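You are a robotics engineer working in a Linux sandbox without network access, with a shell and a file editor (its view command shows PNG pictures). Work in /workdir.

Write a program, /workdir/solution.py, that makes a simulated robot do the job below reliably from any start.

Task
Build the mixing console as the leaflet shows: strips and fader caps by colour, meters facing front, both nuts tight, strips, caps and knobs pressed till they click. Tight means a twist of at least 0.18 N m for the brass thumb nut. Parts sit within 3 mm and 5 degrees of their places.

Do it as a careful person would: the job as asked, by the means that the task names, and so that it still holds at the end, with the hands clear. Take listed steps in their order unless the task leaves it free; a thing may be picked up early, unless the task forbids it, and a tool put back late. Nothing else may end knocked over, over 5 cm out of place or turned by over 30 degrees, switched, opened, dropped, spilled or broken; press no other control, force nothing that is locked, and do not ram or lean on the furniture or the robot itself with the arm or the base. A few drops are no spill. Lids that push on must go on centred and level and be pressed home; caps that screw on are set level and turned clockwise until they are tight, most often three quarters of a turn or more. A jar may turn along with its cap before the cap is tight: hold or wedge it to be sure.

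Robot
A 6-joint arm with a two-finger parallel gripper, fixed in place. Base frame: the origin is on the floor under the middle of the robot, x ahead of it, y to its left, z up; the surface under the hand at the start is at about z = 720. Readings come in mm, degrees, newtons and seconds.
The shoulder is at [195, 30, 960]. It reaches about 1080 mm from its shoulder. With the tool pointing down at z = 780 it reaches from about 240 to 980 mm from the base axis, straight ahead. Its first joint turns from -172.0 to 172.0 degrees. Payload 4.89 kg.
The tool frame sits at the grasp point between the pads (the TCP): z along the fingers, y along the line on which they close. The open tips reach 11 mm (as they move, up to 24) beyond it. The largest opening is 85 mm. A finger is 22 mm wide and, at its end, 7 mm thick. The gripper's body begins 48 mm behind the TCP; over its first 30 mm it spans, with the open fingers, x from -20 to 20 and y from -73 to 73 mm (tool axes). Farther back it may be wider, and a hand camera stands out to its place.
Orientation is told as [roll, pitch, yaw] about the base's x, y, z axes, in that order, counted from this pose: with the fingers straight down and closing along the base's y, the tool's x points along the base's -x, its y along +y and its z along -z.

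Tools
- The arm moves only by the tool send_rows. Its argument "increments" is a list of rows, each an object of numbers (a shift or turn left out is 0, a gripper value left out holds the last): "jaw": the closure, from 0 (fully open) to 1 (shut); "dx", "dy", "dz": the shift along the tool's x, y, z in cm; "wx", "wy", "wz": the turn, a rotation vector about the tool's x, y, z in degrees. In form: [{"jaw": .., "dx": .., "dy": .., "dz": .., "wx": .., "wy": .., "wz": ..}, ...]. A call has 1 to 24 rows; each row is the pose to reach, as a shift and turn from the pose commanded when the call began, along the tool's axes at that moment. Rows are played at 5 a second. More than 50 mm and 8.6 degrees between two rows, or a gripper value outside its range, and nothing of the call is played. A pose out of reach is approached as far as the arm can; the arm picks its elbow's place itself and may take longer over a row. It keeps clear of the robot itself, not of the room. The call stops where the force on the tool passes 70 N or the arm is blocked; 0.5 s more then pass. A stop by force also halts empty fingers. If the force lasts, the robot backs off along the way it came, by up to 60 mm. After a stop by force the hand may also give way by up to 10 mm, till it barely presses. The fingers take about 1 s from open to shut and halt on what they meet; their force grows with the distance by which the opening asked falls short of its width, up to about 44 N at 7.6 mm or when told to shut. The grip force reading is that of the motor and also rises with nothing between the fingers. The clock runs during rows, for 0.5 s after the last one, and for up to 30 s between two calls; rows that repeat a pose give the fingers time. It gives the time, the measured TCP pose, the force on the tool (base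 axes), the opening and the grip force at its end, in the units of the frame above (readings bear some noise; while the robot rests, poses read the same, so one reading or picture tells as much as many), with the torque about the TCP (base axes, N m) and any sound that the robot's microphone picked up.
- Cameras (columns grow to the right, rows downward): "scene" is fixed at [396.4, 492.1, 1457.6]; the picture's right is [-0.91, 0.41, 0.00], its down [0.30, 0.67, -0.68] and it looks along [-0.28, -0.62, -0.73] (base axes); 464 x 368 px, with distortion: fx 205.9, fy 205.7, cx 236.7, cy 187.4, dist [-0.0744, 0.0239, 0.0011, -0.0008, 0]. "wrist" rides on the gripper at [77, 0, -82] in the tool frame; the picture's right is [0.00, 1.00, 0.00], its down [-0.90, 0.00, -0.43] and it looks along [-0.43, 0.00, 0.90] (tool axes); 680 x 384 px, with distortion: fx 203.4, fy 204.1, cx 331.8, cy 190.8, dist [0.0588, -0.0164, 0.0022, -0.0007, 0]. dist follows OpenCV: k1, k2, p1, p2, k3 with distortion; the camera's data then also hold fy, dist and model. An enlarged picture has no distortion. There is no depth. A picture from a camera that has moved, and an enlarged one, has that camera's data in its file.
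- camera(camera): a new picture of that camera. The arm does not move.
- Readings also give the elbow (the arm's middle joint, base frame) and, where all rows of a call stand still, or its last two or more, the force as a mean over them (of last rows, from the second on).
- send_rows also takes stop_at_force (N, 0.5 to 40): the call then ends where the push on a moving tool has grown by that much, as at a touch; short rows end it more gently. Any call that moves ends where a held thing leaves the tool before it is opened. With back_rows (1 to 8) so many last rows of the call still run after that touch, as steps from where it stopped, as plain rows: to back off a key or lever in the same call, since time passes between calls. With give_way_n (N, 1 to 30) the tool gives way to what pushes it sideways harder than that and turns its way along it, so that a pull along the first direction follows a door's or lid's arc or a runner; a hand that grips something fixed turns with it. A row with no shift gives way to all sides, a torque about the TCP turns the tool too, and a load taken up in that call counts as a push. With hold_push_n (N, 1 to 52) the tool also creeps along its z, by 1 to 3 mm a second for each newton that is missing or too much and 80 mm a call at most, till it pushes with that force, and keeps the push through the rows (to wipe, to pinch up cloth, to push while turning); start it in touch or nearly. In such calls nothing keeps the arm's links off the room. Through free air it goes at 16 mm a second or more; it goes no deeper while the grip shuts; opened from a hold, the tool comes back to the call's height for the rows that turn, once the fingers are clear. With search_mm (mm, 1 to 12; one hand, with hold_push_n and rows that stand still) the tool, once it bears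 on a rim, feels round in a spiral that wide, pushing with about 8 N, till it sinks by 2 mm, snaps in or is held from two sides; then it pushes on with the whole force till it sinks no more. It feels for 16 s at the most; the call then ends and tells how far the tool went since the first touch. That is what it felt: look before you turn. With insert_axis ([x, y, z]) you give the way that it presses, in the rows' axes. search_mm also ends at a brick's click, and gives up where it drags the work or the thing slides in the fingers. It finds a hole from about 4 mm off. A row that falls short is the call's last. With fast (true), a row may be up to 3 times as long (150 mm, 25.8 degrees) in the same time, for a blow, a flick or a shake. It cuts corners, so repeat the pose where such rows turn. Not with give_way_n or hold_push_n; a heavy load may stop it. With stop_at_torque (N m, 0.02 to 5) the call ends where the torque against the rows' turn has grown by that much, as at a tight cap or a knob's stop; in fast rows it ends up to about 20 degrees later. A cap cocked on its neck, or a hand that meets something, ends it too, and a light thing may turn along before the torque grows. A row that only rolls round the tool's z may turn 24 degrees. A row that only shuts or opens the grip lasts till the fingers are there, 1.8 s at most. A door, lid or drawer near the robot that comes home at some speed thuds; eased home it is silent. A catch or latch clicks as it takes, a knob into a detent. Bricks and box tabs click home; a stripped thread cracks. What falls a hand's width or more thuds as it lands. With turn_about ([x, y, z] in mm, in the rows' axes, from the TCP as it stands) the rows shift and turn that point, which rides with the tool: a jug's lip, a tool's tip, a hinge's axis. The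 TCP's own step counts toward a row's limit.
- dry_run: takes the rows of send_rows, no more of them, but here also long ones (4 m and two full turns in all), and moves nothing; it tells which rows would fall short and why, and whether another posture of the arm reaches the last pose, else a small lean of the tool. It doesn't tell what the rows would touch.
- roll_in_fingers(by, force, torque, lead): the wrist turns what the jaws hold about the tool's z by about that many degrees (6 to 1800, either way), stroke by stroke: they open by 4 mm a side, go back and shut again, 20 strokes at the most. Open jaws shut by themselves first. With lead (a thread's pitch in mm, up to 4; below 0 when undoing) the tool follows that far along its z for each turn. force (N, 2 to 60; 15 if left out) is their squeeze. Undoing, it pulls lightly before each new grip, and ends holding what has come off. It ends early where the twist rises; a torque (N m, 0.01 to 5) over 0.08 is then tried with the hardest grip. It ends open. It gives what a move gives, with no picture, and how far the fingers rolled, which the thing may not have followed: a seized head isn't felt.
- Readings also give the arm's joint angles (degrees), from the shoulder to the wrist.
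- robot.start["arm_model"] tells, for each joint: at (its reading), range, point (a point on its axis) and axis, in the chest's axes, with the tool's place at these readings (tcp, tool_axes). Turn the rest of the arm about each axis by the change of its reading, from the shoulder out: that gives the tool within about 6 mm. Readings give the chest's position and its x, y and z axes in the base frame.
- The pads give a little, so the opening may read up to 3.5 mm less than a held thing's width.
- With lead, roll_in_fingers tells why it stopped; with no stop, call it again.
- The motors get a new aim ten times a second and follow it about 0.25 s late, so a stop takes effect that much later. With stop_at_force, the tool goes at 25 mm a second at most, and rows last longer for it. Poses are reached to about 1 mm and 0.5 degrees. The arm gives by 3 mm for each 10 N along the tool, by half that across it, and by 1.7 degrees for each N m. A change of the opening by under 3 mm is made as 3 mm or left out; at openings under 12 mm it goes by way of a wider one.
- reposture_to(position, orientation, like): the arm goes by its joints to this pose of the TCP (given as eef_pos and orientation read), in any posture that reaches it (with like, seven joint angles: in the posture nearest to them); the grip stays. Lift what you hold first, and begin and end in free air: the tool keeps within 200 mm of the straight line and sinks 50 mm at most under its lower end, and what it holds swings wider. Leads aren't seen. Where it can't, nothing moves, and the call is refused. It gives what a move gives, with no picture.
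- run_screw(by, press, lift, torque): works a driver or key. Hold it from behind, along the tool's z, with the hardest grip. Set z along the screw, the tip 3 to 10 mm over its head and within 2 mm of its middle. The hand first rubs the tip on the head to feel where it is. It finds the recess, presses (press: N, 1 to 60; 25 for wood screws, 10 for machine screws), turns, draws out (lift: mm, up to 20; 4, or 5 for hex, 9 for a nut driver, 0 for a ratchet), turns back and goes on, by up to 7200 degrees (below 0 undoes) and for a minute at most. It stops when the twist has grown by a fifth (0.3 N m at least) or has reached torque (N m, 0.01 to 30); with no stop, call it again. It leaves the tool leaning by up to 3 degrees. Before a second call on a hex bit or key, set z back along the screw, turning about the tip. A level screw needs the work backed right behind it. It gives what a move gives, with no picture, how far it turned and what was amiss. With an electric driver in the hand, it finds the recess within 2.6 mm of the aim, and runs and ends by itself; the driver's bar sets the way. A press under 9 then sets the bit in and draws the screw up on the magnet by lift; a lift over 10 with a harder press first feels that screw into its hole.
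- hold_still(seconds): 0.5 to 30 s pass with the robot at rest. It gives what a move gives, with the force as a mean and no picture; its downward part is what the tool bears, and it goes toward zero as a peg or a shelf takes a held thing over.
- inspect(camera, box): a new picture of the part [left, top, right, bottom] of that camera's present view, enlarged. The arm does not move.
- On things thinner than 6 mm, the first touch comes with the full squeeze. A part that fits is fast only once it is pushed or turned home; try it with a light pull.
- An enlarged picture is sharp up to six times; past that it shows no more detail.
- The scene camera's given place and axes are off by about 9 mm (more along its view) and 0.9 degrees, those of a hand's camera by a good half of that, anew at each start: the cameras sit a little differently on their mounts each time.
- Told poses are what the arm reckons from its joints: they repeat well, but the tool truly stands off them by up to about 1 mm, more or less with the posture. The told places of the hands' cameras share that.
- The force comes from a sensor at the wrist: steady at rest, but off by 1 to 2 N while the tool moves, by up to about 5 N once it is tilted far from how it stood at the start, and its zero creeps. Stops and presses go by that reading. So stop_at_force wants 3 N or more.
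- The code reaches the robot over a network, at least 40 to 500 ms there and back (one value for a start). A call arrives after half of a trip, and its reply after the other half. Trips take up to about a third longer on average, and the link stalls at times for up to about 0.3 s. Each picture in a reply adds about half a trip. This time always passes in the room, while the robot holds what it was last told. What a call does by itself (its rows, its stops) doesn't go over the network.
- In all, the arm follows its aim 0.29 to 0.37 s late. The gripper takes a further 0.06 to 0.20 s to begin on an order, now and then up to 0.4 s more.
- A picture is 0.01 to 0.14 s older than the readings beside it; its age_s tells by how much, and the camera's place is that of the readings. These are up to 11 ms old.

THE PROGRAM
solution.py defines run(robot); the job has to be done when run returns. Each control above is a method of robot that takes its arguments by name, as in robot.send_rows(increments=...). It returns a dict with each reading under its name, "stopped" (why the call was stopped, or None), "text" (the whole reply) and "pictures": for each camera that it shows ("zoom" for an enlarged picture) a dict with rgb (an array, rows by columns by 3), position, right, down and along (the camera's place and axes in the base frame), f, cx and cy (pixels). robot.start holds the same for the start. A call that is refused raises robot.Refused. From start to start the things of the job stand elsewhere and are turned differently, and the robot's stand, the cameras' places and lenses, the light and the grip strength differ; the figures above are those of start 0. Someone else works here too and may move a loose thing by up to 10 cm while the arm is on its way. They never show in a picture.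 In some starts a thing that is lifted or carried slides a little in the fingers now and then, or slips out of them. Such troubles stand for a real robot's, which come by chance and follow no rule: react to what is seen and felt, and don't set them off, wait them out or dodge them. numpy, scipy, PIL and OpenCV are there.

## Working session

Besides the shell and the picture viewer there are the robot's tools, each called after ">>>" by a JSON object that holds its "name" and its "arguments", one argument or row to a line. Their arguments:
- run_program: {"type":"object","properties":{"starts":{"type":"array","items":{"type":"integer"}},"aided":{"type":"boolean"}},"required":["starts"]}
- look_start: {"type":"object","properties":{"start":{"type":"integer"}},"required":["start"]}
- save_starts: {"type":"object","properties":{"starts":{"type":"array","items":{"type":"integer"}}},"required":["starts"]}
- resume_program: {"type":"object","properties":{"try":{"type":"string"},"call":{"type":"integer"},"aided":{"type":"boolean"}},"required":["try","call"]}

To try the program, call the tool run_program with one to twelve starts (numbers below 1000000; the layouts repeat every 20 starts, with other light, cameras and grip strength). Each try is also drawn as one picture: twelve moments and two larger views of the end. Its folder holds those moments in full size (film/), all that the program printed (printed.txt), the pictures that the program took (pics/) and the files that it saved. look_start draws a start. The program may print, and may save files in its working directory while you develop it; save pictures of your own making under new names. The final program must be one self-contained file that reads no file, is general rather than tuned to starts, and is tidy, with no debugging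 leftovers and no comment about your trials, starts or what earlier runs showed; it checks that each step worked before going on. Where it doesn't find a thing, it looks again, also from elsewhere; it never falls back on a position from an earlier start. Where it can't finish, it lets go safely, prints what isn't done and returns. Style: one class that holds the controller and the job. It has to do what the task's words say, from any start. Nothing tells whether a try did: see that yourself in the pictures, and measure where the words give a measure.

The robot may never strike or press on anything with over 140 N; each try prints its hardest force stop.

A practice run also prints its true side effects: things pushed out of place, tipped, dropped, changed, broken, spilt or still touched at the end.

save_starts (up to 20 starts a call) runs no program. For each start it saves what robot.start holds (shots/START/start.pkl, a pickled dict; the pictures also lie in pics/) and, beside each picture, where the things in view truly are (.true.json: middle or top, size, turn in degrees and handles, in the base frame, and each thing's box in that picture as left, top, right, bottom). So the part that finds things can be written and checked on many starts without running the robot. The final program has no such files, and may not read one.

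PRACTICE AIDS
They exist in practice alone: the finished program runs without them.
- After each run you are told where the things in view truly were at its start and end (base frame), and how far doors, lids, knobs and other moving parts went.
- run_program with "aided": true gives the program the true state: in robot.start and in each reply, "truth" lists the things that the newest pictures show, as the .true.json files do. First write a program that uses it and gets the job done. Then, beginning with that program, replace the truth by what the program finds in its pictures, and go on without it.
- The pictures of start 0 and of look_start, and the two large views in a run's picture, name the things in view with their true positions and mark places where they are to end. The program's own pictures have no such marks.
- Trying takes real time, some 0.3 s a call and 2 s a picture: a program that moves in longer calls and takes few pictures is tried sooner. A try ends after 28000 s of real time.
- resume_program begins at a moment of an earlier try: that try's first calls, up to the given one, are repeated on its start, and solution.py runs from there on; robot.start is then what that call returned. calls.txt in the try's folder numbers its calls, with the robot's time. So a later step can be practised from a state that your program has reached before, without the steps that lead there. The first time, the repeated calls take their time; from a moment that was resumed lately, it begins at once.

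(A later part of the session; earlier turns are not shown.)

View /tmp/a.png

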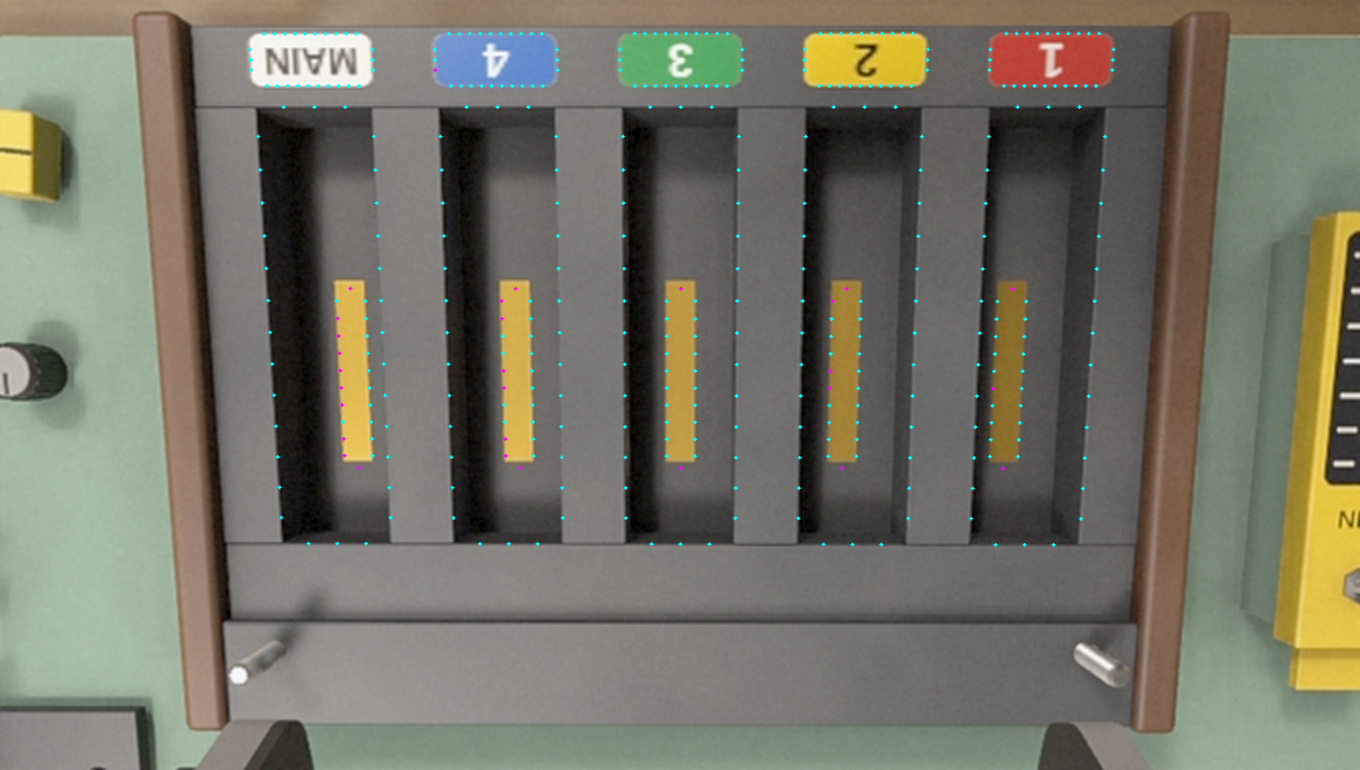

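```bash
cd /workdir; ls; ls dev runs; cat dev/p1_geo.py
```

```text
__pycache__
dev
pics
runs
shots
solution.py
start0
dev:
E0.npy
aid.py
ba.py
base.py
c0.npy
e1.py
e10.py
e2.py
e3.py
e4.py
e5.py
e6.py
e7.py
e8.py
e9.py
m1.py
m2.py
m3.py
mont.py
p1_geo.py
t1.py

runs:
002_start1
003_start0
004_start0
005_start0
006_start0
007_start0
008_start0
009_start0
010_start0
011_start0
012_start21
012_start22
012_start23
012_start24
012_start25
012_start26
013_start21
013_start22
013_start23
013_start24
"""Builds the mixing console: strips, meter bridge, nuts, fader caps and knobs, in the leaflet's order.

Every thing is found by matching a model of its edges to pictures of the hand camera. A part is looked at just
before it is gripped, again in the fingers together with its place, and once more when it has been let go.
Lengths are in mm, angles in degrees. A thing's axes are x to its back, y to its left and z up, from its foot.
"""
from types import SimpleNamespace as Record

import cv2
import numpy as np
from scipy.optimize import least_squares
from scipy.spatial.transform import Rotation

X, Y, Z = np.eye(3)
DOWN = np.diag([-1.0, 1.0, -1.0, 1.0])      # the tool's axes with the fingers straight down
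HUES = {'red': 2, 'yellow': 46, 'green': 130, 'blue': 218}
COLOURS = (*HUES, 'white')

# Places on the console frame.
DECK = 34.0
BAYS = [(-15.0, 92.0 - 46.0 * i, 14.0) for i in range(5)]
BRIDGE_SEAT = (66.0, 0.0, 38.0)
STUDS = [(69.0, 108.5, 43.0), (69.0, -108.5, 43.0)]
STUD_TOP = 59.0
THREAD = 7.0                                # length of the thread that a nut runs down, at 1 mm a turn
# Places on a strip.
BLADE = (-30.0, 0.0, 33.0)
SHAFT = (40.0, 0.0, 33.0)


# ---------------------------------------------------------------- poses

def shift(x=0.0, y=0.0, z=0.0):
    pose = np.eye(4)
    pose[:3, 3] = x, y, z
    return pose


def turn(x=0.0, y=0.0, z=0.0):
    pose = np.eye(4)
    pose[:3, :3] = Rotation.from_rotvec([x, y, z], degrees=True).as_matrix()
    return pose


def step(six):
    """The pose made of a shift and a rotation vector."""
    return shift(*six[:3]) @ turn(*six[3:])


def six_of(pose):
    return np.r_[pose[:3, 3], Rotation.from_matrix(pose[:3, :3]).as_rotvec(degrees=True)]


def inv(pose):
    return np.linalg.inv(pose)


def put(pose, points):
    return np.asarray(points, float) @ pose[:3, :3].T + pose[:3, 3]


def unit(vectors):
    return vectors / np.maximum(np.linalg.norm(vectors, axis=-1, keepdims=True), 1e-9)


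def wrap(angle):
    return (angle + 180.0) % 360.0 - 180.0


def heading(pose):
    """The direction of the x axis seen from above."""
    return float(np.degrees(np.arctan2(-pose[0, 1] + pose[1, 0], pose[1, 1] + pose[0, 0])))


def lean(pose):
    """The angle between the z axis and straight up."""
    return float(np.degrees(np.arccos(np.clip(pose[2, 2], -1, 1))))


# ---------------------------------------------------------------- models
# A model has solids (convex, for hiding and for clearance), edge samples and colour samples. An edge sample is a
# point, its direction, the normals of its two faces, the way to its brighter side (if sure), whether it shows
# only as an outline, and a weight. A colour sample is a point and its face's normal.

def rectangle(x, y, long, wide):
    return np.array([x, y]) + np.array([[1, -1], [1, 1], [-1, 1], [-1, -1]]) * [long / 2, wide / 2]


def circle(x, y, diameter, sides=24):
    angles = np.arange(sides) * 2 * np.pi / sides
    return np.array([x, y]) + np.c_[np.cos(angles), np.sin(angles)] * diameter / 2 * (1 + 3.3 / sides ** 2)


def edge(a, b, face, other, pitch, weight, bright=(0, 0, 0), outline=False, trim=0.0):
    length = np.linalg.norm(b - a)
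    count = max(1, round((length - 2 * trim) / pitch))
    along = (b - a) / length
    spots = trim + (np.arange(count) + 0.5) / count * (length - 2 * trim)
    return [np.r_[a + s * along, along, face, other, bright, outline, weight] for s in spots]


def sides_of(outline, z):
    corners = np.c_[outline, np.full(len(outline), float(z))]
    for a, b in zip(corners, np.roll(corners, -1, 0)):
        yield a, b, unit(np.cross(b - a, Z))


def model(edges=(), solids=(), paint=()):
    return Record(edges=np.reshape(edges, (-1, 17)), solids=list(solids), paint=np.reshape(paint, (-1, 6)))


def prism(outline, low, high, pitch=3.0, weight=0.0, bevel=0.0, painted=False):
    """An upright solid; its edges count only if it has a weight."""
    sides = list(sides_of(outline, low))
    rise, inset, edges, paint = (high - low) * Z, 0.3 * bevel, [], []
    for i, (a, b, out) in enumerate(sides):
        before = sides[i - 1][2]
        for lift, face in ((0, -Z), (rise, Z)):
            move = lift - inset * (out + face)
            edges += edge(a + move, b + move, out, face, pitch, weight, trim=bevel)
        foot = a - inset * (out + before)
        edges += edge(foot, foot + rise, out, before, pitch, weight, outline=len(sides) > 4, trim=bevel)
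        paint += [np.r_[a + s * (b - a) + rise / 2, out] for s in (0.25, 0.5, 0.75)]
    planes = [np.r_[out, -out @ a] for a, _, out in sides] + [np.r_[Z, -high], np.r_[-Z, low]]
    corners = np.array([a + lift for a, _, _ in sides for lift in (0, rise)])
    return model(edges if weight else (), [Record(planes=np.array(planes), corners=corners)], paint if painted else ())


def decal(outline, z, pitch=3.0, weight=1.0, bright=0, trim=0.0):
    """A mark on a level face: bright is 1 if it is lighter than its ground, -1 if darker and 0 if unsure."""
    return model([row for a, b, out in sides_of(outline, z) if np.linalg.norm(b - a) > 2 * trim
                  for row in edge(a, b, Z, Z, pitch, weight, -bright * out, trim=trim)])


def spots(xs, ys, z, face=Z):
    return model(paint=[np.r_[x, y, z, face] for x in xs for y in ys])


def placed(pose, shape):
    edges, paint = shape.edges.copy(), shape.paint.copy()
    for rows, end in ((edges, 15), (paint, 6)):
        rows[:, :3] = put(pose, rows[:, :3])
        for k in range(3, end, 3):
            rows[:, k:k + 3] = rows[:, k:k + 3] @ pose[:3, :3].T
    back = inv(pose)
    return model(edges, [Record(planes=s.planes @ back, corners=put(pose, s.corners)) for s in shape.solids], paint)


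def joined(*shapes):
    return model(np.vstack([s.edges for s in shapes]), [solid for s in shapes for solid in s.solids],
                 np.vstack([s.paint for s in shapes]))


def frame_model():
    parts = [prism(rectangle(-81.3, 0, 21.4, 244), 0, DECK), prism(rectangle(65.3, 0, 49.4, 244), 0, DECK),
             prism(rectangle(75, 0, 30, 244), DECK, 38), prism(rectangle(0, 0, 180, 244), 0, 14)]
    for side in (1, -1):
        parts += [prism(rectangle(0, 128 * side, 184, 12), 0, 40, 8, 0.15, bevel=3),
                  prism(rectangle(-15, 114.3 * side, 111.2, 15.4), 0, DECK),
                  prism(circle(69, 108.5 * side, 6, 8), DECK, STUD_TOP)]
    for x, y, _ in BAYS:
        parts += [decal(rectangle(-81.7, y, 12.3, 30.5), DECK + 0.2, 2.5, 1.0, bright=1, trim=2.5),
                  decal(rectangle(-3, y, 50, 8), 14.4, 5, 0.7, bright=1, trim=1),
                  decal(rectangle(x, y, 111.2, 29.2), DECK, 8, 0.3, trim=3)]
    return joined(*parts, *(prism(rectangle(x, y - 23, 111.2, 16.8), 0, DECK) for x, y, _ in BAYS[:4]))


def strip_model(shaft):
    parts = [prism(rectangle(0, 0, 116, 32), 21, 31, 5, 0.5, bevel=0.8, painted=True),
             prism(rectangle(0, 0, 110, 28), 0, 21, 8, 0.2), prism(rectangle(65, 0, 14, 20), 21, 24, 4, 0.4),
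             prism(rectangle(BLADE[0], 0, 2.5, 6), 31, 42), decal(rectangle(-20.5, 0, 66, 26), 31.1, 4, 1.0, trim=3),
             spots((15, 31, 54), (-12, 12), 31), spots((-55.7,), (-8, 0, 8), 31), spots((54,), (-4, 4), 31),
             spots((-40, -20, 0), (-14.3, 14.3), 31)]
    parts += [decal(rectangle(6.5 - 9 * k, y, 1.2, 5.3), 31.1, 2.5, 0.7, bright=1)
              for k in range(7) for y in (-7.95, 7.95)]
    return joined(*parts, *[prism(circle(SHAFT[0], 0, 6, 8), 31, 44)] * shaft)


def dial_model():
    """The two meter dials on the housing's front."""
    flat = joined(*(joined(decal(rectangle(21.5, y, 25, 57), 0, 5, 0.6, bright=1, trim=3),
                           spots((13, 31), (y - 23, y + 23), 0)) for y in (-31, 31)))
    return placed(shift(-13.2) @ turn(y=-90), flat)


def bridge_model():
    holes = [decal(circle(3, y, 8, 12), 5, 3, 1.0) for y in (-108.5, 108.5)]
    return joined(prism(rectangle(0, 0, 38, 242), 0, 5, 6, 1.0), *holes,
                  prism(rectangle(2, 0, 30, 130), 5, 42, 6, 0.6, bevel=1.5))


def nut_model():
    return joined(prism(circle(0, 0, 28), 4, 14, 3, 0.6, painted=True), prism(circle(0, 0, 16), 0, 4, 3, 0.2),
                  decal(circle(0, 0, 6.4, 16), 14, 3, 1.0), spots((-7, 7), (-7, 7), 14),
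                  spots((-8, 8), (-8, 8), 4, -Z))


def cap_model():
    return joined(prism(rectangle(0, 0, 22, 14), 0, 13, 2, 0.6, bevel=1.2, painted=True),
                  decal(rectangle(0, 0, 1.6, 13.4), 13.1, 1.5, 1.0, trim=1), spots((-8, -4, 4, 8), (-4, 0, 4), 13))


def knob_model():
    return joined(prism(circle(0, 0, 16), 0, 13, 3, 0.4, painted=True), prism(circle(0, 0, 14), 13, 14.8),
                  decal(circle(0, 0, 13.6), 14.9, 3, 1.0, bright=1))


def tip_depth(gap):
    """How far the fingertips reach beyond the TCP."""
    return 24.0 - 57.0 * (1 - np.sqrt(1 - ((gap / 2 - 5) / 57) ** 2))


def finger_model(gap):
    """Pads, their backs and the links above them, in the tool's axes."""
    tip, parts = tip_depth(gap), []
    for side in (1, -1):
        parts += [prism(rectangle(0, side * (gap / 2 + 3.5), 22, 7), tip - 38, tip),
                  prism(rectangle(0, side * (gap / 2 + 10), 16, 6), tip - 38, tip - 4),
                  prism(rectangle(0, side * (gap / 2 + 15), 26, 24), -48, tip - 30)]
    return joined(*parts, prism(rectangle(0, 0, 40, 146), -78, -48))


# ---------------------------------------------------------------- pictures

def camera_pose(picture):
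    u, _, v = np.linalg.svd(np.array([picture['right'], picture['down'], picture['along']], float).T)
    pose = shift(*picture['position'])
    pose[:3, :3] = u @ v
    return pose


def view_of(picture, mount_error):
    rgb = np.asarray(picture['rgb'], np.float32)
    told = camera_pose(picture)
    return Record(rgb=rgb, tone=np.sqrt(rgb + 8), told=told, pose=told @ mount_error, blurred={},
                  f=np.array([picture['f'], picture.get('fy', picture['f'])]), dist=picture.get('dist'),
                  centre=np.array([picture['cx'], picture['cy']]), size=np.array(rgb.shape[1::-1]))


def project(view, points, pose=None):
    """The pixels of points, and the size of a pixel there."""
    pose = view.pose if pose is None else pose
    local = (points - pose[:3, 3]) @ pose[:3, :3]
    depth = np.maximum(local[..., 2], 1.0)
    flat = local[..., :2] / depth[..., None]
    if view.dist is not None:
        k1, k2, p1, p2 = view.dist[:4]
        x, y = flat[..., 0], flat[..., 1]
        r2 = np.minimum(x * x + y * y, 3.5)
        radial = 1 + k1 * r2 + k2 * r2 * r2
        flat = np.stack([x * radial + 2 * p1 * x * y + p2 * (r2 + 2 * x * x),
                         y * radial + 2 * p2 * x * y + p1 * (r2 + 2 * y * y)], -1)
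    return flat * view.f + view.centre, depth / view.f[0]


def in_picture(view, pixels, margin=3):
    return ((pixels > margin) & (pixels < view.size - 1 - margin)).all(-1)


def sample(image, pixels):
    pixels = np.asarray(pixels, np.float32)
    return cv2.remap(image, pixels[..., 0], pixels[..., 1], cv2.INTER_LINEAR, borderMode=cv2.BORDER_REPLICATE)


def hidden(eye, points, solids):
    """Which of the points lie behind one of the solids."""
    covered = np.zeros(len(points), bool)
    rays = points - eye
    for solid in solids:
        start = solid.planes[:, :3] @ eye + solid.planes[:, 3] + 0.45
        slope = rays @ solid.planes[:, :3].T
        slope[np.abs(slope) < 1e-9] = 1e-9
        crossing = -start / slope
        enter = np.where(slope < 0, crossing, 0).max(1)
        leave = np.where(slope > 0, crossing, 1).min(1)
        covered |= enter < leave
    return covered


def showing(view, shape, pose, screens=()):
    """The edge samples of a model that the view can show, in the model's axes."""
    edges, eye = shape.edges, put(inv(pose), view.pose[:3, 3])
    sight = unit(eye - edges[:, :3])
    one, two = (edges[:, 6:9] * sight).sum(1), (edges[:, 9:12] * sight).sum(1)
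    keep = np.where(edges[:, 15] > 0, (one > 0) != (two > 0), np.maximum(one, two) > 0.12)
    keep &= np.abs((edges[:, 3:6] * sight).sum(1)) < 0.97
    edges = edges[keep]
    edges = edges[~hidden(eye, edges[:, :3], shape.solids)]
    points = put(pose, edges[:, :3])
    return edges[in_picture(view, project(view, points)[0]) & ~hidden(view.pose[:3, 3], points, screens)]


def paint_of(view, shape, pose, screens=()):
    """The colours that the view shows at a model's colour samples."""
    eye, paint = view.pose[:3, 3], placed(pose, shape)
    points = paint.paint[:, :3]
    pixels = project(view, points)[0]
    keep = ((paint.paint[:, 3:] * unit(eye - points)).sum(1) > 0.35) & in_picture(view, pixels)
    keep &= ~hidden(eye, points, [*paint.solids, *screens])
    return sample(view.rgb, pixels[keep][None])[0] if keep.any() else np.zeros((0, 3), np.float32)


def match(view, edges, pose, reach):
    """For each edge sample, the picture's nearest strong edge within reach, across its direction."""
    points = put(pose, edges[:, :3])
    pixels, grain = project(view, points)
    along = unit(project(view, put(pose, edges[:, :3] + 0.2 * edges[:, 3:6]))[0] - pixels)
    across = along[:, ::-1] * [1, -1]
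    bright = ((project(view, put(pose, edges[:, :3] + 0.2 * edges[:, 12:15]))[0] - pixels) * across).sum(1)
    span = max(reach / np.median(grain), 2.0)
    blur = round(float(np.clip(span / 7, 0.7, 3.0)) * 3) / 3
    if blur not in view.blurred:
        view.blurred[blur] = cv2.GaussianBlur(view.tone, (0, 0), blur)
    offsets = np.linspace(-span, span, 21)
    line = pixels[:, None] + offsets[:, None] * across[:, None]
    change = sum(sample(view.blurred[blur], line + side * along[:, None] + blur * across[:, None])
                 - sample(view.blurred[blur], line + side * along[:, None] - blur * across[:, None])
                 for side in (-1.2 * blur, 0, 1.2 * blur)) / 3
    strength = np.linalg.norm(change, axis=2)
    wrong_way = np.sign(bright)[:, None] * (change.max(2) + change.min(2)) < 0
    peaks = np.zeros(strength.shape, bool)
    peaks[:, 1:-1] = (strength[:, 1:-1] >= strength[:, :-2]) & (strength[:, 1:-1] > strength[:, 2:])
    worth = np.where(peaks & ~wrong_way, strength / (strength + 1.5), 0) * np.exp(-(offsets / span) ** 2)
    best, rows = np.clip(worth.argmax(1), 1, 19), np.arange(len(edges))
    before, here, after = (strength[rows, best + k] for k in (-1, 0, 1))
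    fine = np.clip((after - before) / np.maximum(4 * here - 2 * before - 2 * after, 1e-6), -0.5, 0.5)
    offset = offsets[best] + fine * span / 10
    sure = np.where(worth[rows, best] > 0, np.clip((here - 0.25) / 0.6, 0, 1), 0)
    return Record(view=view, points=edges[:, :3], across=across, grain=grain, sure=sure, weight=edges[:, 16],
                  target=pixels + offset[:, None] * across, miss=offset * grain)


def misses(found, pose, camera=None):
    pixels = project(found.view, put(pose, found.points), camera)[0]
    return ((pixels - found.target) * found.across).sum(1) * found.grain


def agreement(found):
    """The share of a model's edges that the picture bears out."""
    slack = np.maximum(0.4, 0.7 * found.grain)
    return float((found.weight * found.sure * np.exp(-(found.miss / slack) ** 4)).sum() / found.weight.sum())


def softened(errors, founds, scale):
    """Residuals in which far misses count little, and all samples together as some twenty free ones."""
    weight = np.concatenate([f.weight * f.sure for f in founds])
    weight = weight * 20 * len(founds) / max(weight.sum(), 1e-6)
    return np.sign(errors) * np.sqrt(weight * np.log1p((errors / scale) ** 2)) * scale / 0.15


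def fit(views, shape, pose, freedom, screens=(), reaches=(2.5, 1.5, 1.0, 0.7), pivot=None):
    """Draws a model onto the edges of the views. freedom tells how far it may shift and turn about the pivot."""
    pivot = shift(*pose[:3, 3]) if pivot is None else pivot
    freedom, local = np.array(freedom, float), inv(pivot) @ pose
    free = np.flatnonzero(freedom)

    def pose_at(values):
        six = np.zeros(6)
        six[free] = values * freedom[free]
        return pivot @ step(six) @ local

    values = np.zeros(len(free))
    for reach in (*reaches, None):
        pose = pose_at(values)
        seen = [(view, showing(view, shape, pose, screens)) for view in views]
        founds = [match(view, edges, pose, reach or 0.8) for view, edges in seen if len(edges) >= 8]
        if not founds:
            return pose, 0.0
        if reach is None:
            return pose, float(np.mean([agreement(found) for found in founds]))

        def residuals(values):
            errors = np.concatenate([misses(found, pose_at(values)) for found in founds])
            return np.r_[softened(errors, founds, reach / 4), values]

        values = least_squares(residuals, values, max_nfev=6, diff_step=None).x


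def calibrate(views, shape, pose):
    """The camera's error on its mount and the pose of a level model, from views of it from several sides."""
    values = np.zeros(10)
    spread = np.array([6, 6, 6, 0.7, 0.7, 0.7, 50, 50, 50, 20])

    def pose_at(values):
        return pose @ shift(*values[6:9]) @ turn(z=values[9])

    anchors = []
    for view in views:
        own = fit([view], shape, view.guess, (20, 20, 20, 3, 3, 5), reaches=(4, 3, 2, 1.2, 0.8))[0]
        anchors.append(match(view, showing(view, shape, own), own, 0.8))
    for scale in (5.0, 1.0, 0.3):
        def residuals(values):
            errors = np.concatenate([misses(found, pose_at(values), found.view.told @ step(values[:6]))
                                     for found in anchors])
            return np.r_[softened(errors, anchors, scale), values / spread]

        values = least_squares(residuals, values).x
    errors = [np.median(np.abs(misses(found, pose_at(values), found.view.told @ step(values[:6]))))
              for found in anchors]
    return step(values[:6]), pose_at(values), errors
```

```bash
cd /workdir; cat dev/base.py dev/aid.py dev/mont.py dev/t1.py; cat solution.py | head -150
```

```text
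import numpy as np, pickle, os, time
from scipy.spatial.transform import Rotation as Rot
R0 = np.diag([-1.0, 1.0, -1.0])
def rot(rpy): return Rot.from_euler('xyz', rpy, degrees=True).as_matrix() @ R0
class Base:
    def __init__(s, robot):
        s.r = robot; s.last = robot.start; s.n=0
        s.p = np.array(robot.start['eef_pos'], float); s.R = rot(robot.start['orientation'])
    def sync(s):
        s.p = np.array(s.last['eef_pos'], float); s.R = rot(s.last['orientation'])
    def show(s, tag=''):
        l=s.last
        print(tag, 't', l.get('clock'), 'p', l['eef_pos'], 'o', l['orientation'], 'F', l['contact_force'], 'T', l['wrist_torque'], 'gap', l['finger_gap'], 'gf', l['gripper_force'], 'stop', l['stopped'])
    def go(s, p, rpy=None, jaw=None, step=45, turn=8, hold=1, **kw):
        p = np.array(p, float); R = s.R if rpy is None else rot(rpy)
        while True:
            d = s.R.T @ (p - s.p); w = Rot.from_matrix(s.R.T @ R).as_rotvec(degrees=True)
            n = max(1, int(np.ceil(max(np.linalg.norm(d) / step, np.linalg.norm(w) / turn))))
            m = min(n, 24 - hold)
            rows = []
            for k in list(range(1, m + 1)) + [m] * hold:
                a = k / n
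                row = dict(zip(('dx', 'dy', 'dz', 'wx', 'wy', 'wz'), map(float, [*(d * a / 10), *(w * a)])))
                if jaw is not None: row['jaw'] = jaw
                rows.append(row)
            s.last = s.r.send_rows(increments=rows, **kw)
            if s.last['stopped']:
                s.sync(); return s.last
            s.p = s.p + s.R @ d * m / n; s.R = s.R @ Rot.from_rotvec(w * m / n, degrees=True).as_matrix()
            if m == n: return s.last
    def save(s, name, res):
        pickle.dump(res, open(f'{name}.pkl', 'wb'))
    def zoom(s, P, half, name=None, cam='wrist'):
        """enlarged picture around the base point P, half width in mm"""
        if cam == 'wrist':
            R = rot(s.last['orientation']); p = np.array(s.last['eef_pos'])
            c = p + R @ [77, 0, -82]; A = np.array([R @ [0, 1, 0], R @ [-0.9028, 0, -0.4301], R @ [-0.4301, 0, 0.9028]])
            q = A @ (np.array(P, float) - c); x, y = q[:2] / q[2]; r2 = x * x + y * y; k = 1 + .0588 * r2 - .0164 * r2 * r2
            u, v = 331.8 + 203.4 * x * k, 190.8 + 204.1 * y * k; h = 203.4 * half / q[2]
        box = [int(max(0, u - h)), int(max(0, v - h * .565)), int(min(680, u + h)), int(min(384, v + h * .565))]
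        r = s.r.inspect(camera=cam, box=box)
        if name: s.save(name, r)
        return r
    def extra(s):
        std = ('clock', 'eef_pos', 'orientation', 'contact_force', 'wrist_torque', 'finger_gap', 'gripper_force', 'joint angles', 'elbow', 'joints allow', 'chest')
        return ' | '.join(l for l in s.last['text'].split('\n') if not l.startswith(std))
    def show(s, tag=''):
        l = s.last
        print(tag, 't', l.get('clock'), 'p', l['eef_pos'], 'o', l['orientation'], 'F', l['contact_force'], 'T', l['wrist_torque'], 'gap', l['finger_gap'], 'gf', l['gripper_force'], s.extra())
    def exact(s, p, rpy, n=3, verbose=False, **kw):
        s.go(p, rpy, **kw)
        for k in range(n):
            e = np.array(p) - s.last['eef_pos']; w = Rot.from_matrix(rot(rpy) @ rot(s.last['orientation']).T).magnitude() * 57.3
            if verbose: s.show('  exact')
            if np.abs(e).max() < .15 and w < .16: break
            s.sync(); s.go(p, rpy)
        s.p = np.array(p, float); s.R = rot(rpy)
    def jaw(s, gap, n=1):
        s.last = s.r.send_rows(increments=[{'jaw': float(np.clip(1 - gap / 85, 0, 1))}] * n)
def tip(g): return 24 - 57 * (1 - np.sqrt(1 - ((g / 2 - 5) / 57) ** 2))
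class Aid(Base):
    def truth(s, key, near=None, show=True):
        r = s.r.camera(camera='wrist')
        L = [t for t in r['truth'] if key in t['name']]
        if near is not None: L = sorted(L, key=lambda t: np.hypot(*(np.array(t['centre'][:2]) - near)))[:1]
        if show: print('   truth', [(t['centre'], t['yaw'], t['tilt'], t['foot_top_z']) for t in L])
        return L
    def show(s, tag=''):
        l = s.last
        print(tag, l['eef_pos'], l['orientation'], 'F', l['contact_force'], 'Tz', l['wrist_torque'][2], 'gap', l['finger_gap'], s.extra().split('the force on the tool ch')[0])
    def down(s, z, f=4):
        p0 = s.p.copy(); R = s.R
        s.go([p0[0], p0[1], z], step=4, stop_at_force=f)
        s.p = np.array([p0[0], p0[1], s.p[2]]); s.R = R; s.show('  touch')
    def push(s, f, n=4, **kw):
        s.last = s.r.send_rows(increments=[{'dz': 0}] * n, hold_push_n=f, **kw); s.show('  push')
    def up(s, z):
        s.last = s.r.send_rows(increments=[{'dz': -2}, {'dz': -4}, {'dz': -4}])
        s.sync(); s.go([s.p[0], s.p[1], z])
    def pick(s, x, y, ztip, yaw, w, zc):
        s.go([x, y, zc], [0, 0, yaw], jaw=1 - (w + 9) / 85); s.go([x, y, ztip + tip(w)])
        s.jaw(0); s.show('  grip'); s.go([x, y, zc])
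    def fetch(s, key, x, y, ztip, w, zc, yawf=lambda t: 0):
        for k in range(3):
            s.go([x, y, 830], [0, 0, 0], jaw=.3); s.go([x, y, 800])
            t = s.truth(key, (x, y), False)[0]; x, y = t['centre'][:2]
            s.pick(x, y, ztip, yawf(t), w, zc)
            if abs(s.last['finger_gap'] - w) < 3: return
import sys, pickle, cv2, numpy as np
def load(d, n):
    r = pickle.load(open(f'{d}/{n}.pkl', 'rb')); return list(r['pictures'].values())[0]
def montage(ims, cols, out, flip=True, w=680, h=385):
    T = []
    for im in ims:
        if flip: im = im[::-1, ::-1]
        k = min(w / im.shape[1], h / im.shape[0]); im = cv2.resize(np.ascontiguousarray(im), None, fx=k, fy=k, interpolation=cv2.INTER_CUBIC)
        c = np.zeros((h, w, 3), np.uint8); c[:im.shape[0], :im.shape[1]] = im[:h, :w]; T.append(c)
    while len(T) % cols: T.append(np.zeros((h, w, 3), np.uint8))
    cv2.imwrite(out, np.vstack([np.hstack(T[i:i + cols]) for i in range(0, len(T), cols)])[..., ::-1])
if __name__ == '__main__':
    d, cols, out = sys.argv[1], int(sys.argv[2]), sys.argv[3]
    montage([load(d, n)['rgb'] for n in sys.argv[4:]], cols, out)
import sys; sys.path.insert(0,'dev')
from p1_geo import *
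from mont import load, montage
np.set_printoptions(precision=2,suppress=True,linewidth=160)
def draw(view,shape,pose,screens=(),k=2):
    im=cv2.resize((255*(view.rgb/255)**.7).astype(np.uint8),None,fx=k,fy=k,interpolation=cv2.INTER_CUBIC)
    e=showing(view,shape,pose,screens)
    if len(e):
        f=match(view,e,pose,.8); px=project(view,put(pose,e[:,:3]))[0]
        for p,m,s,g in zip(px,f.miss,f.sure,f.grain):
            cv2.circle(im,tuple(int(round(((a+.5)*k-.5)*16)) for a in p),20,(0,255,255) if s>.3 and abs(m)<max(.4,.7*g) else (255,0,255),-1,cv2.LINE_AA,4)
    return im
if __name__=='__main__':
    d='runs/005_start0'; F=frame_model(); T=shift(630,-170,748)
    V=[view_of(load(d,f'F{i}'),np.eye(4)) for i in range(11)]
    for v in V: v.guess=T
    E,T,err=calibrate(V,F,T); print(six_of(E),six_of(T),np.array(err))
    for v in V:
        v.pose=v.told@E; P,q=fit([v],F,T,(5,5,5,2,2,2)); P3,q3=fit([v],F,T,(5,5,0,0,0,2)); print(six_of(inv(T)@P),round(q,2),six_of(inv(T)@P3)[[0,1,5]],round(q3,2))
    np.save('dev/E0.npy',E)
    cv2.imwrite('/tmp/a.png',draw(V[0],F,T)[...,::-1])
import numpy as np, pickle, os, time
from scipy.spatial.transform import Rotation as Rot
R0 = np.diag([-1.0, 1.0, -1.0])
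def rot(rpy): return Rot.from_euler('xyz', rpy, degrees=True).as_matrix() @ R0
class Base:
    def __init__(s, robot):
        s.r = robot; s.last = robot.start; s.n=0
        s.p = np.array(robot.start['eef_pos'], float); s.R = rot(robot.start['orientation'])
    def sync(s):
        s.p = np.array(s.last['eef_pos'], float); s.R = rot(s.last['orientation'])
    def show(s, tag=''):
        l=s.last
        print(tag, 't', l.get('clock'), 'p', l['eef_pos'], 'o', l['orientation'], 'F', l['contact_force'], 'T', l['wrist_torque'], 'gap', l['finger_gap'], 'gf', l['gripper_force'], 'stop', l['stopped'])
    def go(s, p, rpy=None, jaw=None, step=45, turn=8, hold=1, **kw):
        p = np.array(p, float); R = s.R if rpy is None else rot(rpy)
        while True:
            d = s.R.T @ (p - s.p); w = Rot.from_matrix(s.R.T @ R).as_rotvec(degrees=True)
            n = max(1, int(np.ceil(max(np.linalg.norm(d) / step, np.linalg.norm(w) / turn))))
            m = min(n, 24 - hold)
            rows = []
            for k in list(range(1, m + 1)) + [m] * hold:
                a = k / n
                row = dict(zip(('dx', 'dy', 'dz', 'wx', 'wy', 'wz'), map(float, [*(d * a / 10), *(w * a)])))
                if jaw is not None: row['jaw'] = jaw
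                rows.append(row)
            s.last = s.r.send_rows(increments=rows, **kw)
            if s.last['stopped']:
                s.sync(); return s.last
            s.p = s.p + s.R @ d * m / n; s.R = s.R @ Rot.from_rotvec(w * m / n, degrees=True).as_matrix()
            if m == n: return s.last
    def save(s, name, res):
        pickle.dump(res, open(f'{name}.pkl', 'wb'))
    def zoom(s, P, half, name=None, cam='wrist'):
        """enlarged picture around the base point P, half width in mm"""
        if cam == 'wrist':
            R = rot(s.last['orientation']); p = np.array(s.last['eef_pos'])
            c = p + R @ [77, 0, -82]; A = np.array([R @ [0, 1, 0], R @ [-0.9028, 0, -0.4301], R @ [-0.4301, 0, 0.9028]])
            q = A @ (np.array(P, float) - c); x, y = q[:2] / q[2]; r2 = x * x + y * y; k = 1 + .0588 * r2 - .0164 * r2 * r2
            u, v = 331.8 + 203.4 * x * k, 190.8 + 204.1 * y * k; h = 203.4 * half / q[2]
        box = [int(max(0, u - h)), int(max(0, v - h * .565)), int(min(680, u + h)), int(min(384, v + h * .565))]
        r = s.r.inspect(camera=cam, box=box)
        if name: s.save(name, r)
        return r
    def extra(s):
        std = ('clock', 'eef_pos', 'orientation', 'contact_force', 'wrist_torque', 'finger_gap', 'gripper_force', 'joint angles', 'elbow', 'joints allow', 'chest')
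        return ' | '.join(l for l in s.last['text'].split('\n') if not l.startswith(std))
    def show(s, tag=''):
        l = s.last
        print(tag, 't', l.get('clock'), 'p', l['eef_pos'], 'o', l['orientation'], 'F', l['contact_force'], 'T', l['wrist_torque'], 'gap', l['finger_gap'], 'gf', l['gripper_force'], s.extra())
    def exact(s, p, rpy, n=3, verbose=False, **kw):
        s.go(p, rpy, **kw)
        for k in range(n):
            e = np.array(p) - s.last['eef_pos']; w = Rot.from_matrix(rot(rpy) @ rot(s.last['orientation']).T).magnitude() * 57.3
            if verbose: s.show('  exact')
            if np.abs(e).max() < .15 and w < .16: break
            s.sync(); s.go(p, rpy)
        s.p = np.array(p, float); s.R = rot(rpy)
    def jaw(s, gap, n=1):
        s.last = s.r.send_rows(increments=[{'jaw': float(np.clip(1 - gap / 85, 0, 1))}] * n)
def tip(g): return 24 - 57 * (1 - np.sqrt(1 - ((g / 2 - 5) / 57) ** 2))
class Aid(Base):
    def truth(s, key, near=None, show=True):
        r = s.r.camera(camera='wrist')
        L = [t for t in r['truth'] if key in t['name']]
        if near is not None: L = sorted(L, key=lambda t: np.hypot(*(np.array(t['centre'][:2]) - near)))[:1]
        if show: print('   truth', [(t['centre'], t['yaw'], t['tilt'], t['foot_top_z']) for t in L])
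        return L
    def show(s, tag=''):
        l = s.last
        print(tag, l['eef_pos'], l['orientation'], 'F', l['contact_force'], 'Tz', l['wrist_torque'][2], 'gap', l['finger_gap'], s.extra().split('the force on the tool ch')[0])
    def down(s, z, f=4):
        p0 = s.p.copy(); R = s.R
        s.go([p0[0], p0[1], z], step=4, stop_at_force=f)
        s.p = np.array([p0[0], p0[1], s.p[2]]); s.R = R; s.show('  touch')
    def push(s, f, n=4, **kw):
        s.last = s.r.send_rows(increments=[{'dz': 0}] * n, hold_push_n=f, **kw); s.show('  push')
    def up(s, z):
        s.last = s.r.send_rows(increments=[{'dz': -2}, {'dz': -4}, {'dz': -4}])
        s.sync(); s.go([s.p[0], s.p[1], z])
    def pick(s, x, y, ztip, yaw, w, zc):
        s.go([x, y, zc], [0, 0, yaw], jaw=1 - (w + 9) / 85); s.go([x, y, ztip + tip(w)])
        s.jaw(0); s.show('  grip'); s.go([x, y, zc])
    def fetch(s, key, x, y, ztip, w, zc, yawf=lambda t: 0):
        for k in range(3):
            s.go([x, y, 830], [0, 0, 0], jaw=.3); s.go([x, y, 800])
            t = s.truth(key, (x, y), False)[0]; x, y = t['centre'][:2]
            s.pick(x, y, ztip, yawf(t), w, zc)
            if abs(s.last['finger_gap'] - w) < 3: return
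def run(robot):
    b = Aid(robot)
    b.go([550, -200, 1050], [0, 0, 0])
    T = robot.start['truth']
    F = np.array([t for t in T if t['name'] == 'meter bridge'][0]['centre']) + [-117, 288, 0]
    parts = [t for t in T if any(k in t['name'] for k in ('strip', 'cap', 'knob', 'nut', 'bridge'))]
    def state(t, p):
        L = [u for u in b.last['truth'] if u['name'] == t['name']]
        if not L: return None
        return min(L, key=lambda u: np.linalg.norm(np.array(u['centre']) - p))
    def brief(u): return None if u is None else (u['centre'], u['yaw'], u['tilt'])
    for t in parts:
      try:
        n = t['name']; w, zt, off, dy = (32, 772.5, -7, 0) if 'strip' in n else (14, 751, 0, 0) if 'cap' in n else (16, 751, 0, 0) if 'knob' in n else (28, 753, 0, 0) if 'nut' in n else (30, 772, 0, 90)
        for k in range(2):
            c = np.array(t['centre']); yaw = 0 if 'knob' in n or 'nut' in n else t['yaw'] + 90 + dy
            x, y = c[0] + off * np.cos(np.radians(yaw)), c[1] + off * np.sin(np.radians(yaw)); zg = zt + tip(w)
            log = []
            b.go([x, y, 880], [0, 0, yaw], jaw=1 - (w + 9) / 85); b.last = dict(b.last, truth=robot.camera(camera='wrist')['truth'])
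            for z in (880, zg + 35, zg):
                if z != 880: b.go([x, y, z])
                u = state(t, c)
                if u is None or np.linalg.norm(u['centre'] - c) > 3: break
            else: break
            print('MOVED', n, 'seen at tool z', z, brief(t), '->', brief(u)); b.go([x, y, 880]); t = u or t
        b.jaw(0); g = b.last['finger_gap']
        rel0 = np.array(t['centre']) - b.last['eef_pos']; lost = False
        for P in ([x, y, 880], [F[0], F[1], 880], [x, y, 880], [x, y, zg + 8]):
            b.go(P); u = state(t, np.array(b.last['eef_pos']) + rel0)
            rel = None if u is None else (np.array(u['centre']) - b.last['eef_pos'] - rel0).round(1)
            if rel is None or np.abs(rel).max() > 1.3 or u['tilt'] > 1 or b.last['stopped']:
                print('SLID', n, 'to', np.round(P), 'at', b.last['eef_pos'], rel, brief(u), b.last['finger_gap'], b.extra())
                if u is not None: rel0 = rel0 + rel
            if b.last['stopped'] or b.last['finger_gap'] < w - 4:
                lost = True; b.last = robot.hold_still(seconds=1); b.jaw(85); r = robot.camera(camera='wrist'); b.last = dict(b.last, truth=r['truth']); print('  LOST', [brief(u) for u in r['truth'] if u['name'] == n]); break
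        if not lost: b.go([x, y, zg - 4], step=4, stop_at_force=4); b.jaw(w + 9)
        b.up(880)
      except Exception as e: print('ERR', n, repr(e)); b.up(900)
    print('done', len(parts))
```

View /workdir/start0/pics/000_scene.png

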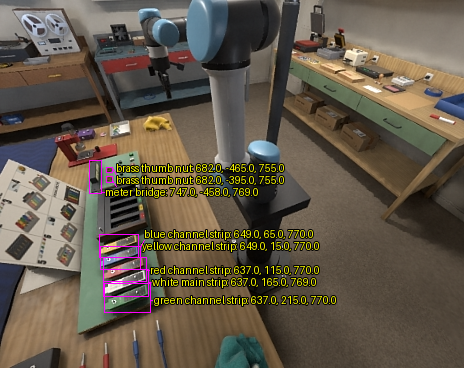

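```bash
cd /workdir; python3 dev/t1.py; ls runs/005_start0 runs/004_start0; nproc; free -g
```

```text
[ 1.05 -1.57  5.55  0.16 -0.18 -0.23] [ 630.05 -169.99  748.6     0.      0.      0.14] [0.12 0.22 0.12 0.18 0.15 0.11 0.21 0.19 0.15 0.16 0.13]
[ 0.05 -0.2  -0.01 -0.03  0.05  0.  ] 0.94 [ 0.06 -0.2  -0.01] 0.94
[-0.31 -0.21  0.12 -0.11  0.15 -0.01] 0.91 [-0.23 -0.19 -0.02] 0.9
[-0.03  0.05 -0.23 -0.07  0.08 -0.01] 0.91 [-0.02  0.07  0.01] 0.9
[ 0.11  0.01 -0.26  0.01  0.16  0.01] 0.88 [ 0.2 -0.   0. ] 0.87
[-0.23  0.15 -0.02  0.02  0.18  0.04] 0.92 [-0.19  0.17  0.03] 0.91
[ 0.03  0.04  0.02 -0.01  0.26  0.02] 0.94 [0.06 0.06 0.02] 0.94
[-0.11  0.04  0.01  0.04  0.37  0.02] 0.91 [-0.1   0.05  0.03] 0.9
[ 0.08  0.06 -0.19 -0.32 -0.05  0.02] 0.9 [ 0.07  0.2  -0.01] 0.88
[ 0.03 -0.01 -0.12 -0.26  0.14  0.03] 0.93 [ 0.08  0.06 -0.04] 0.91
[ 0.04 -0.33 -0.24 -0.09  0.2  -0.04] 0.96 [ 0.14 -0.22 -0.06] 0.95
[-0.1   0.05  0.05 -0.09  0.05  0.04] 0.93 [-0.07  0.08  0.03] 0.92
runs/004_start0:
calls.txt
f0.pkl
f1.pkl
f2.pkl
f3.pkl
film
film.png
l00.pkl
l01.pkl
l02.pkl
l03.pkl
l10.pkl
l11.pkl
l12.pkl
l13.pkl
p0.pkl
p1.pkl
p2.pkl
p3.pkl
p4.pkl
p5.pkl
pics
printed.txt
s1.pkl
s2.pkl
s3.pkl
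solution.py
v0.pkl
v1.pkl

runs/005_start0:
B0.pkl
B1.pkl
B2.pkl
F0.pkl
F1.pkl
F10.pkl
F2.pkl
F3.pkl
F4.pkl
F5.pkl
F6.pkl
F7.pkl
F8.pkl
F9.pkl
G0.pkl
G1.pkl
J0.pkl
J100.pkl
J50.pkl
J70.pkl
J85.pkl
P0.pkl
P1.pkl
P2.pkl
S0.pkl
S1.pkl
S2.pkl
S3.pkl
calls.txt
film
film.png
pics
printed.txt
solution.py
2
               total        used        free      shared  buff/cache   available
Mem:               3           0           3           0           0           3
Swap:              0           0           0
```

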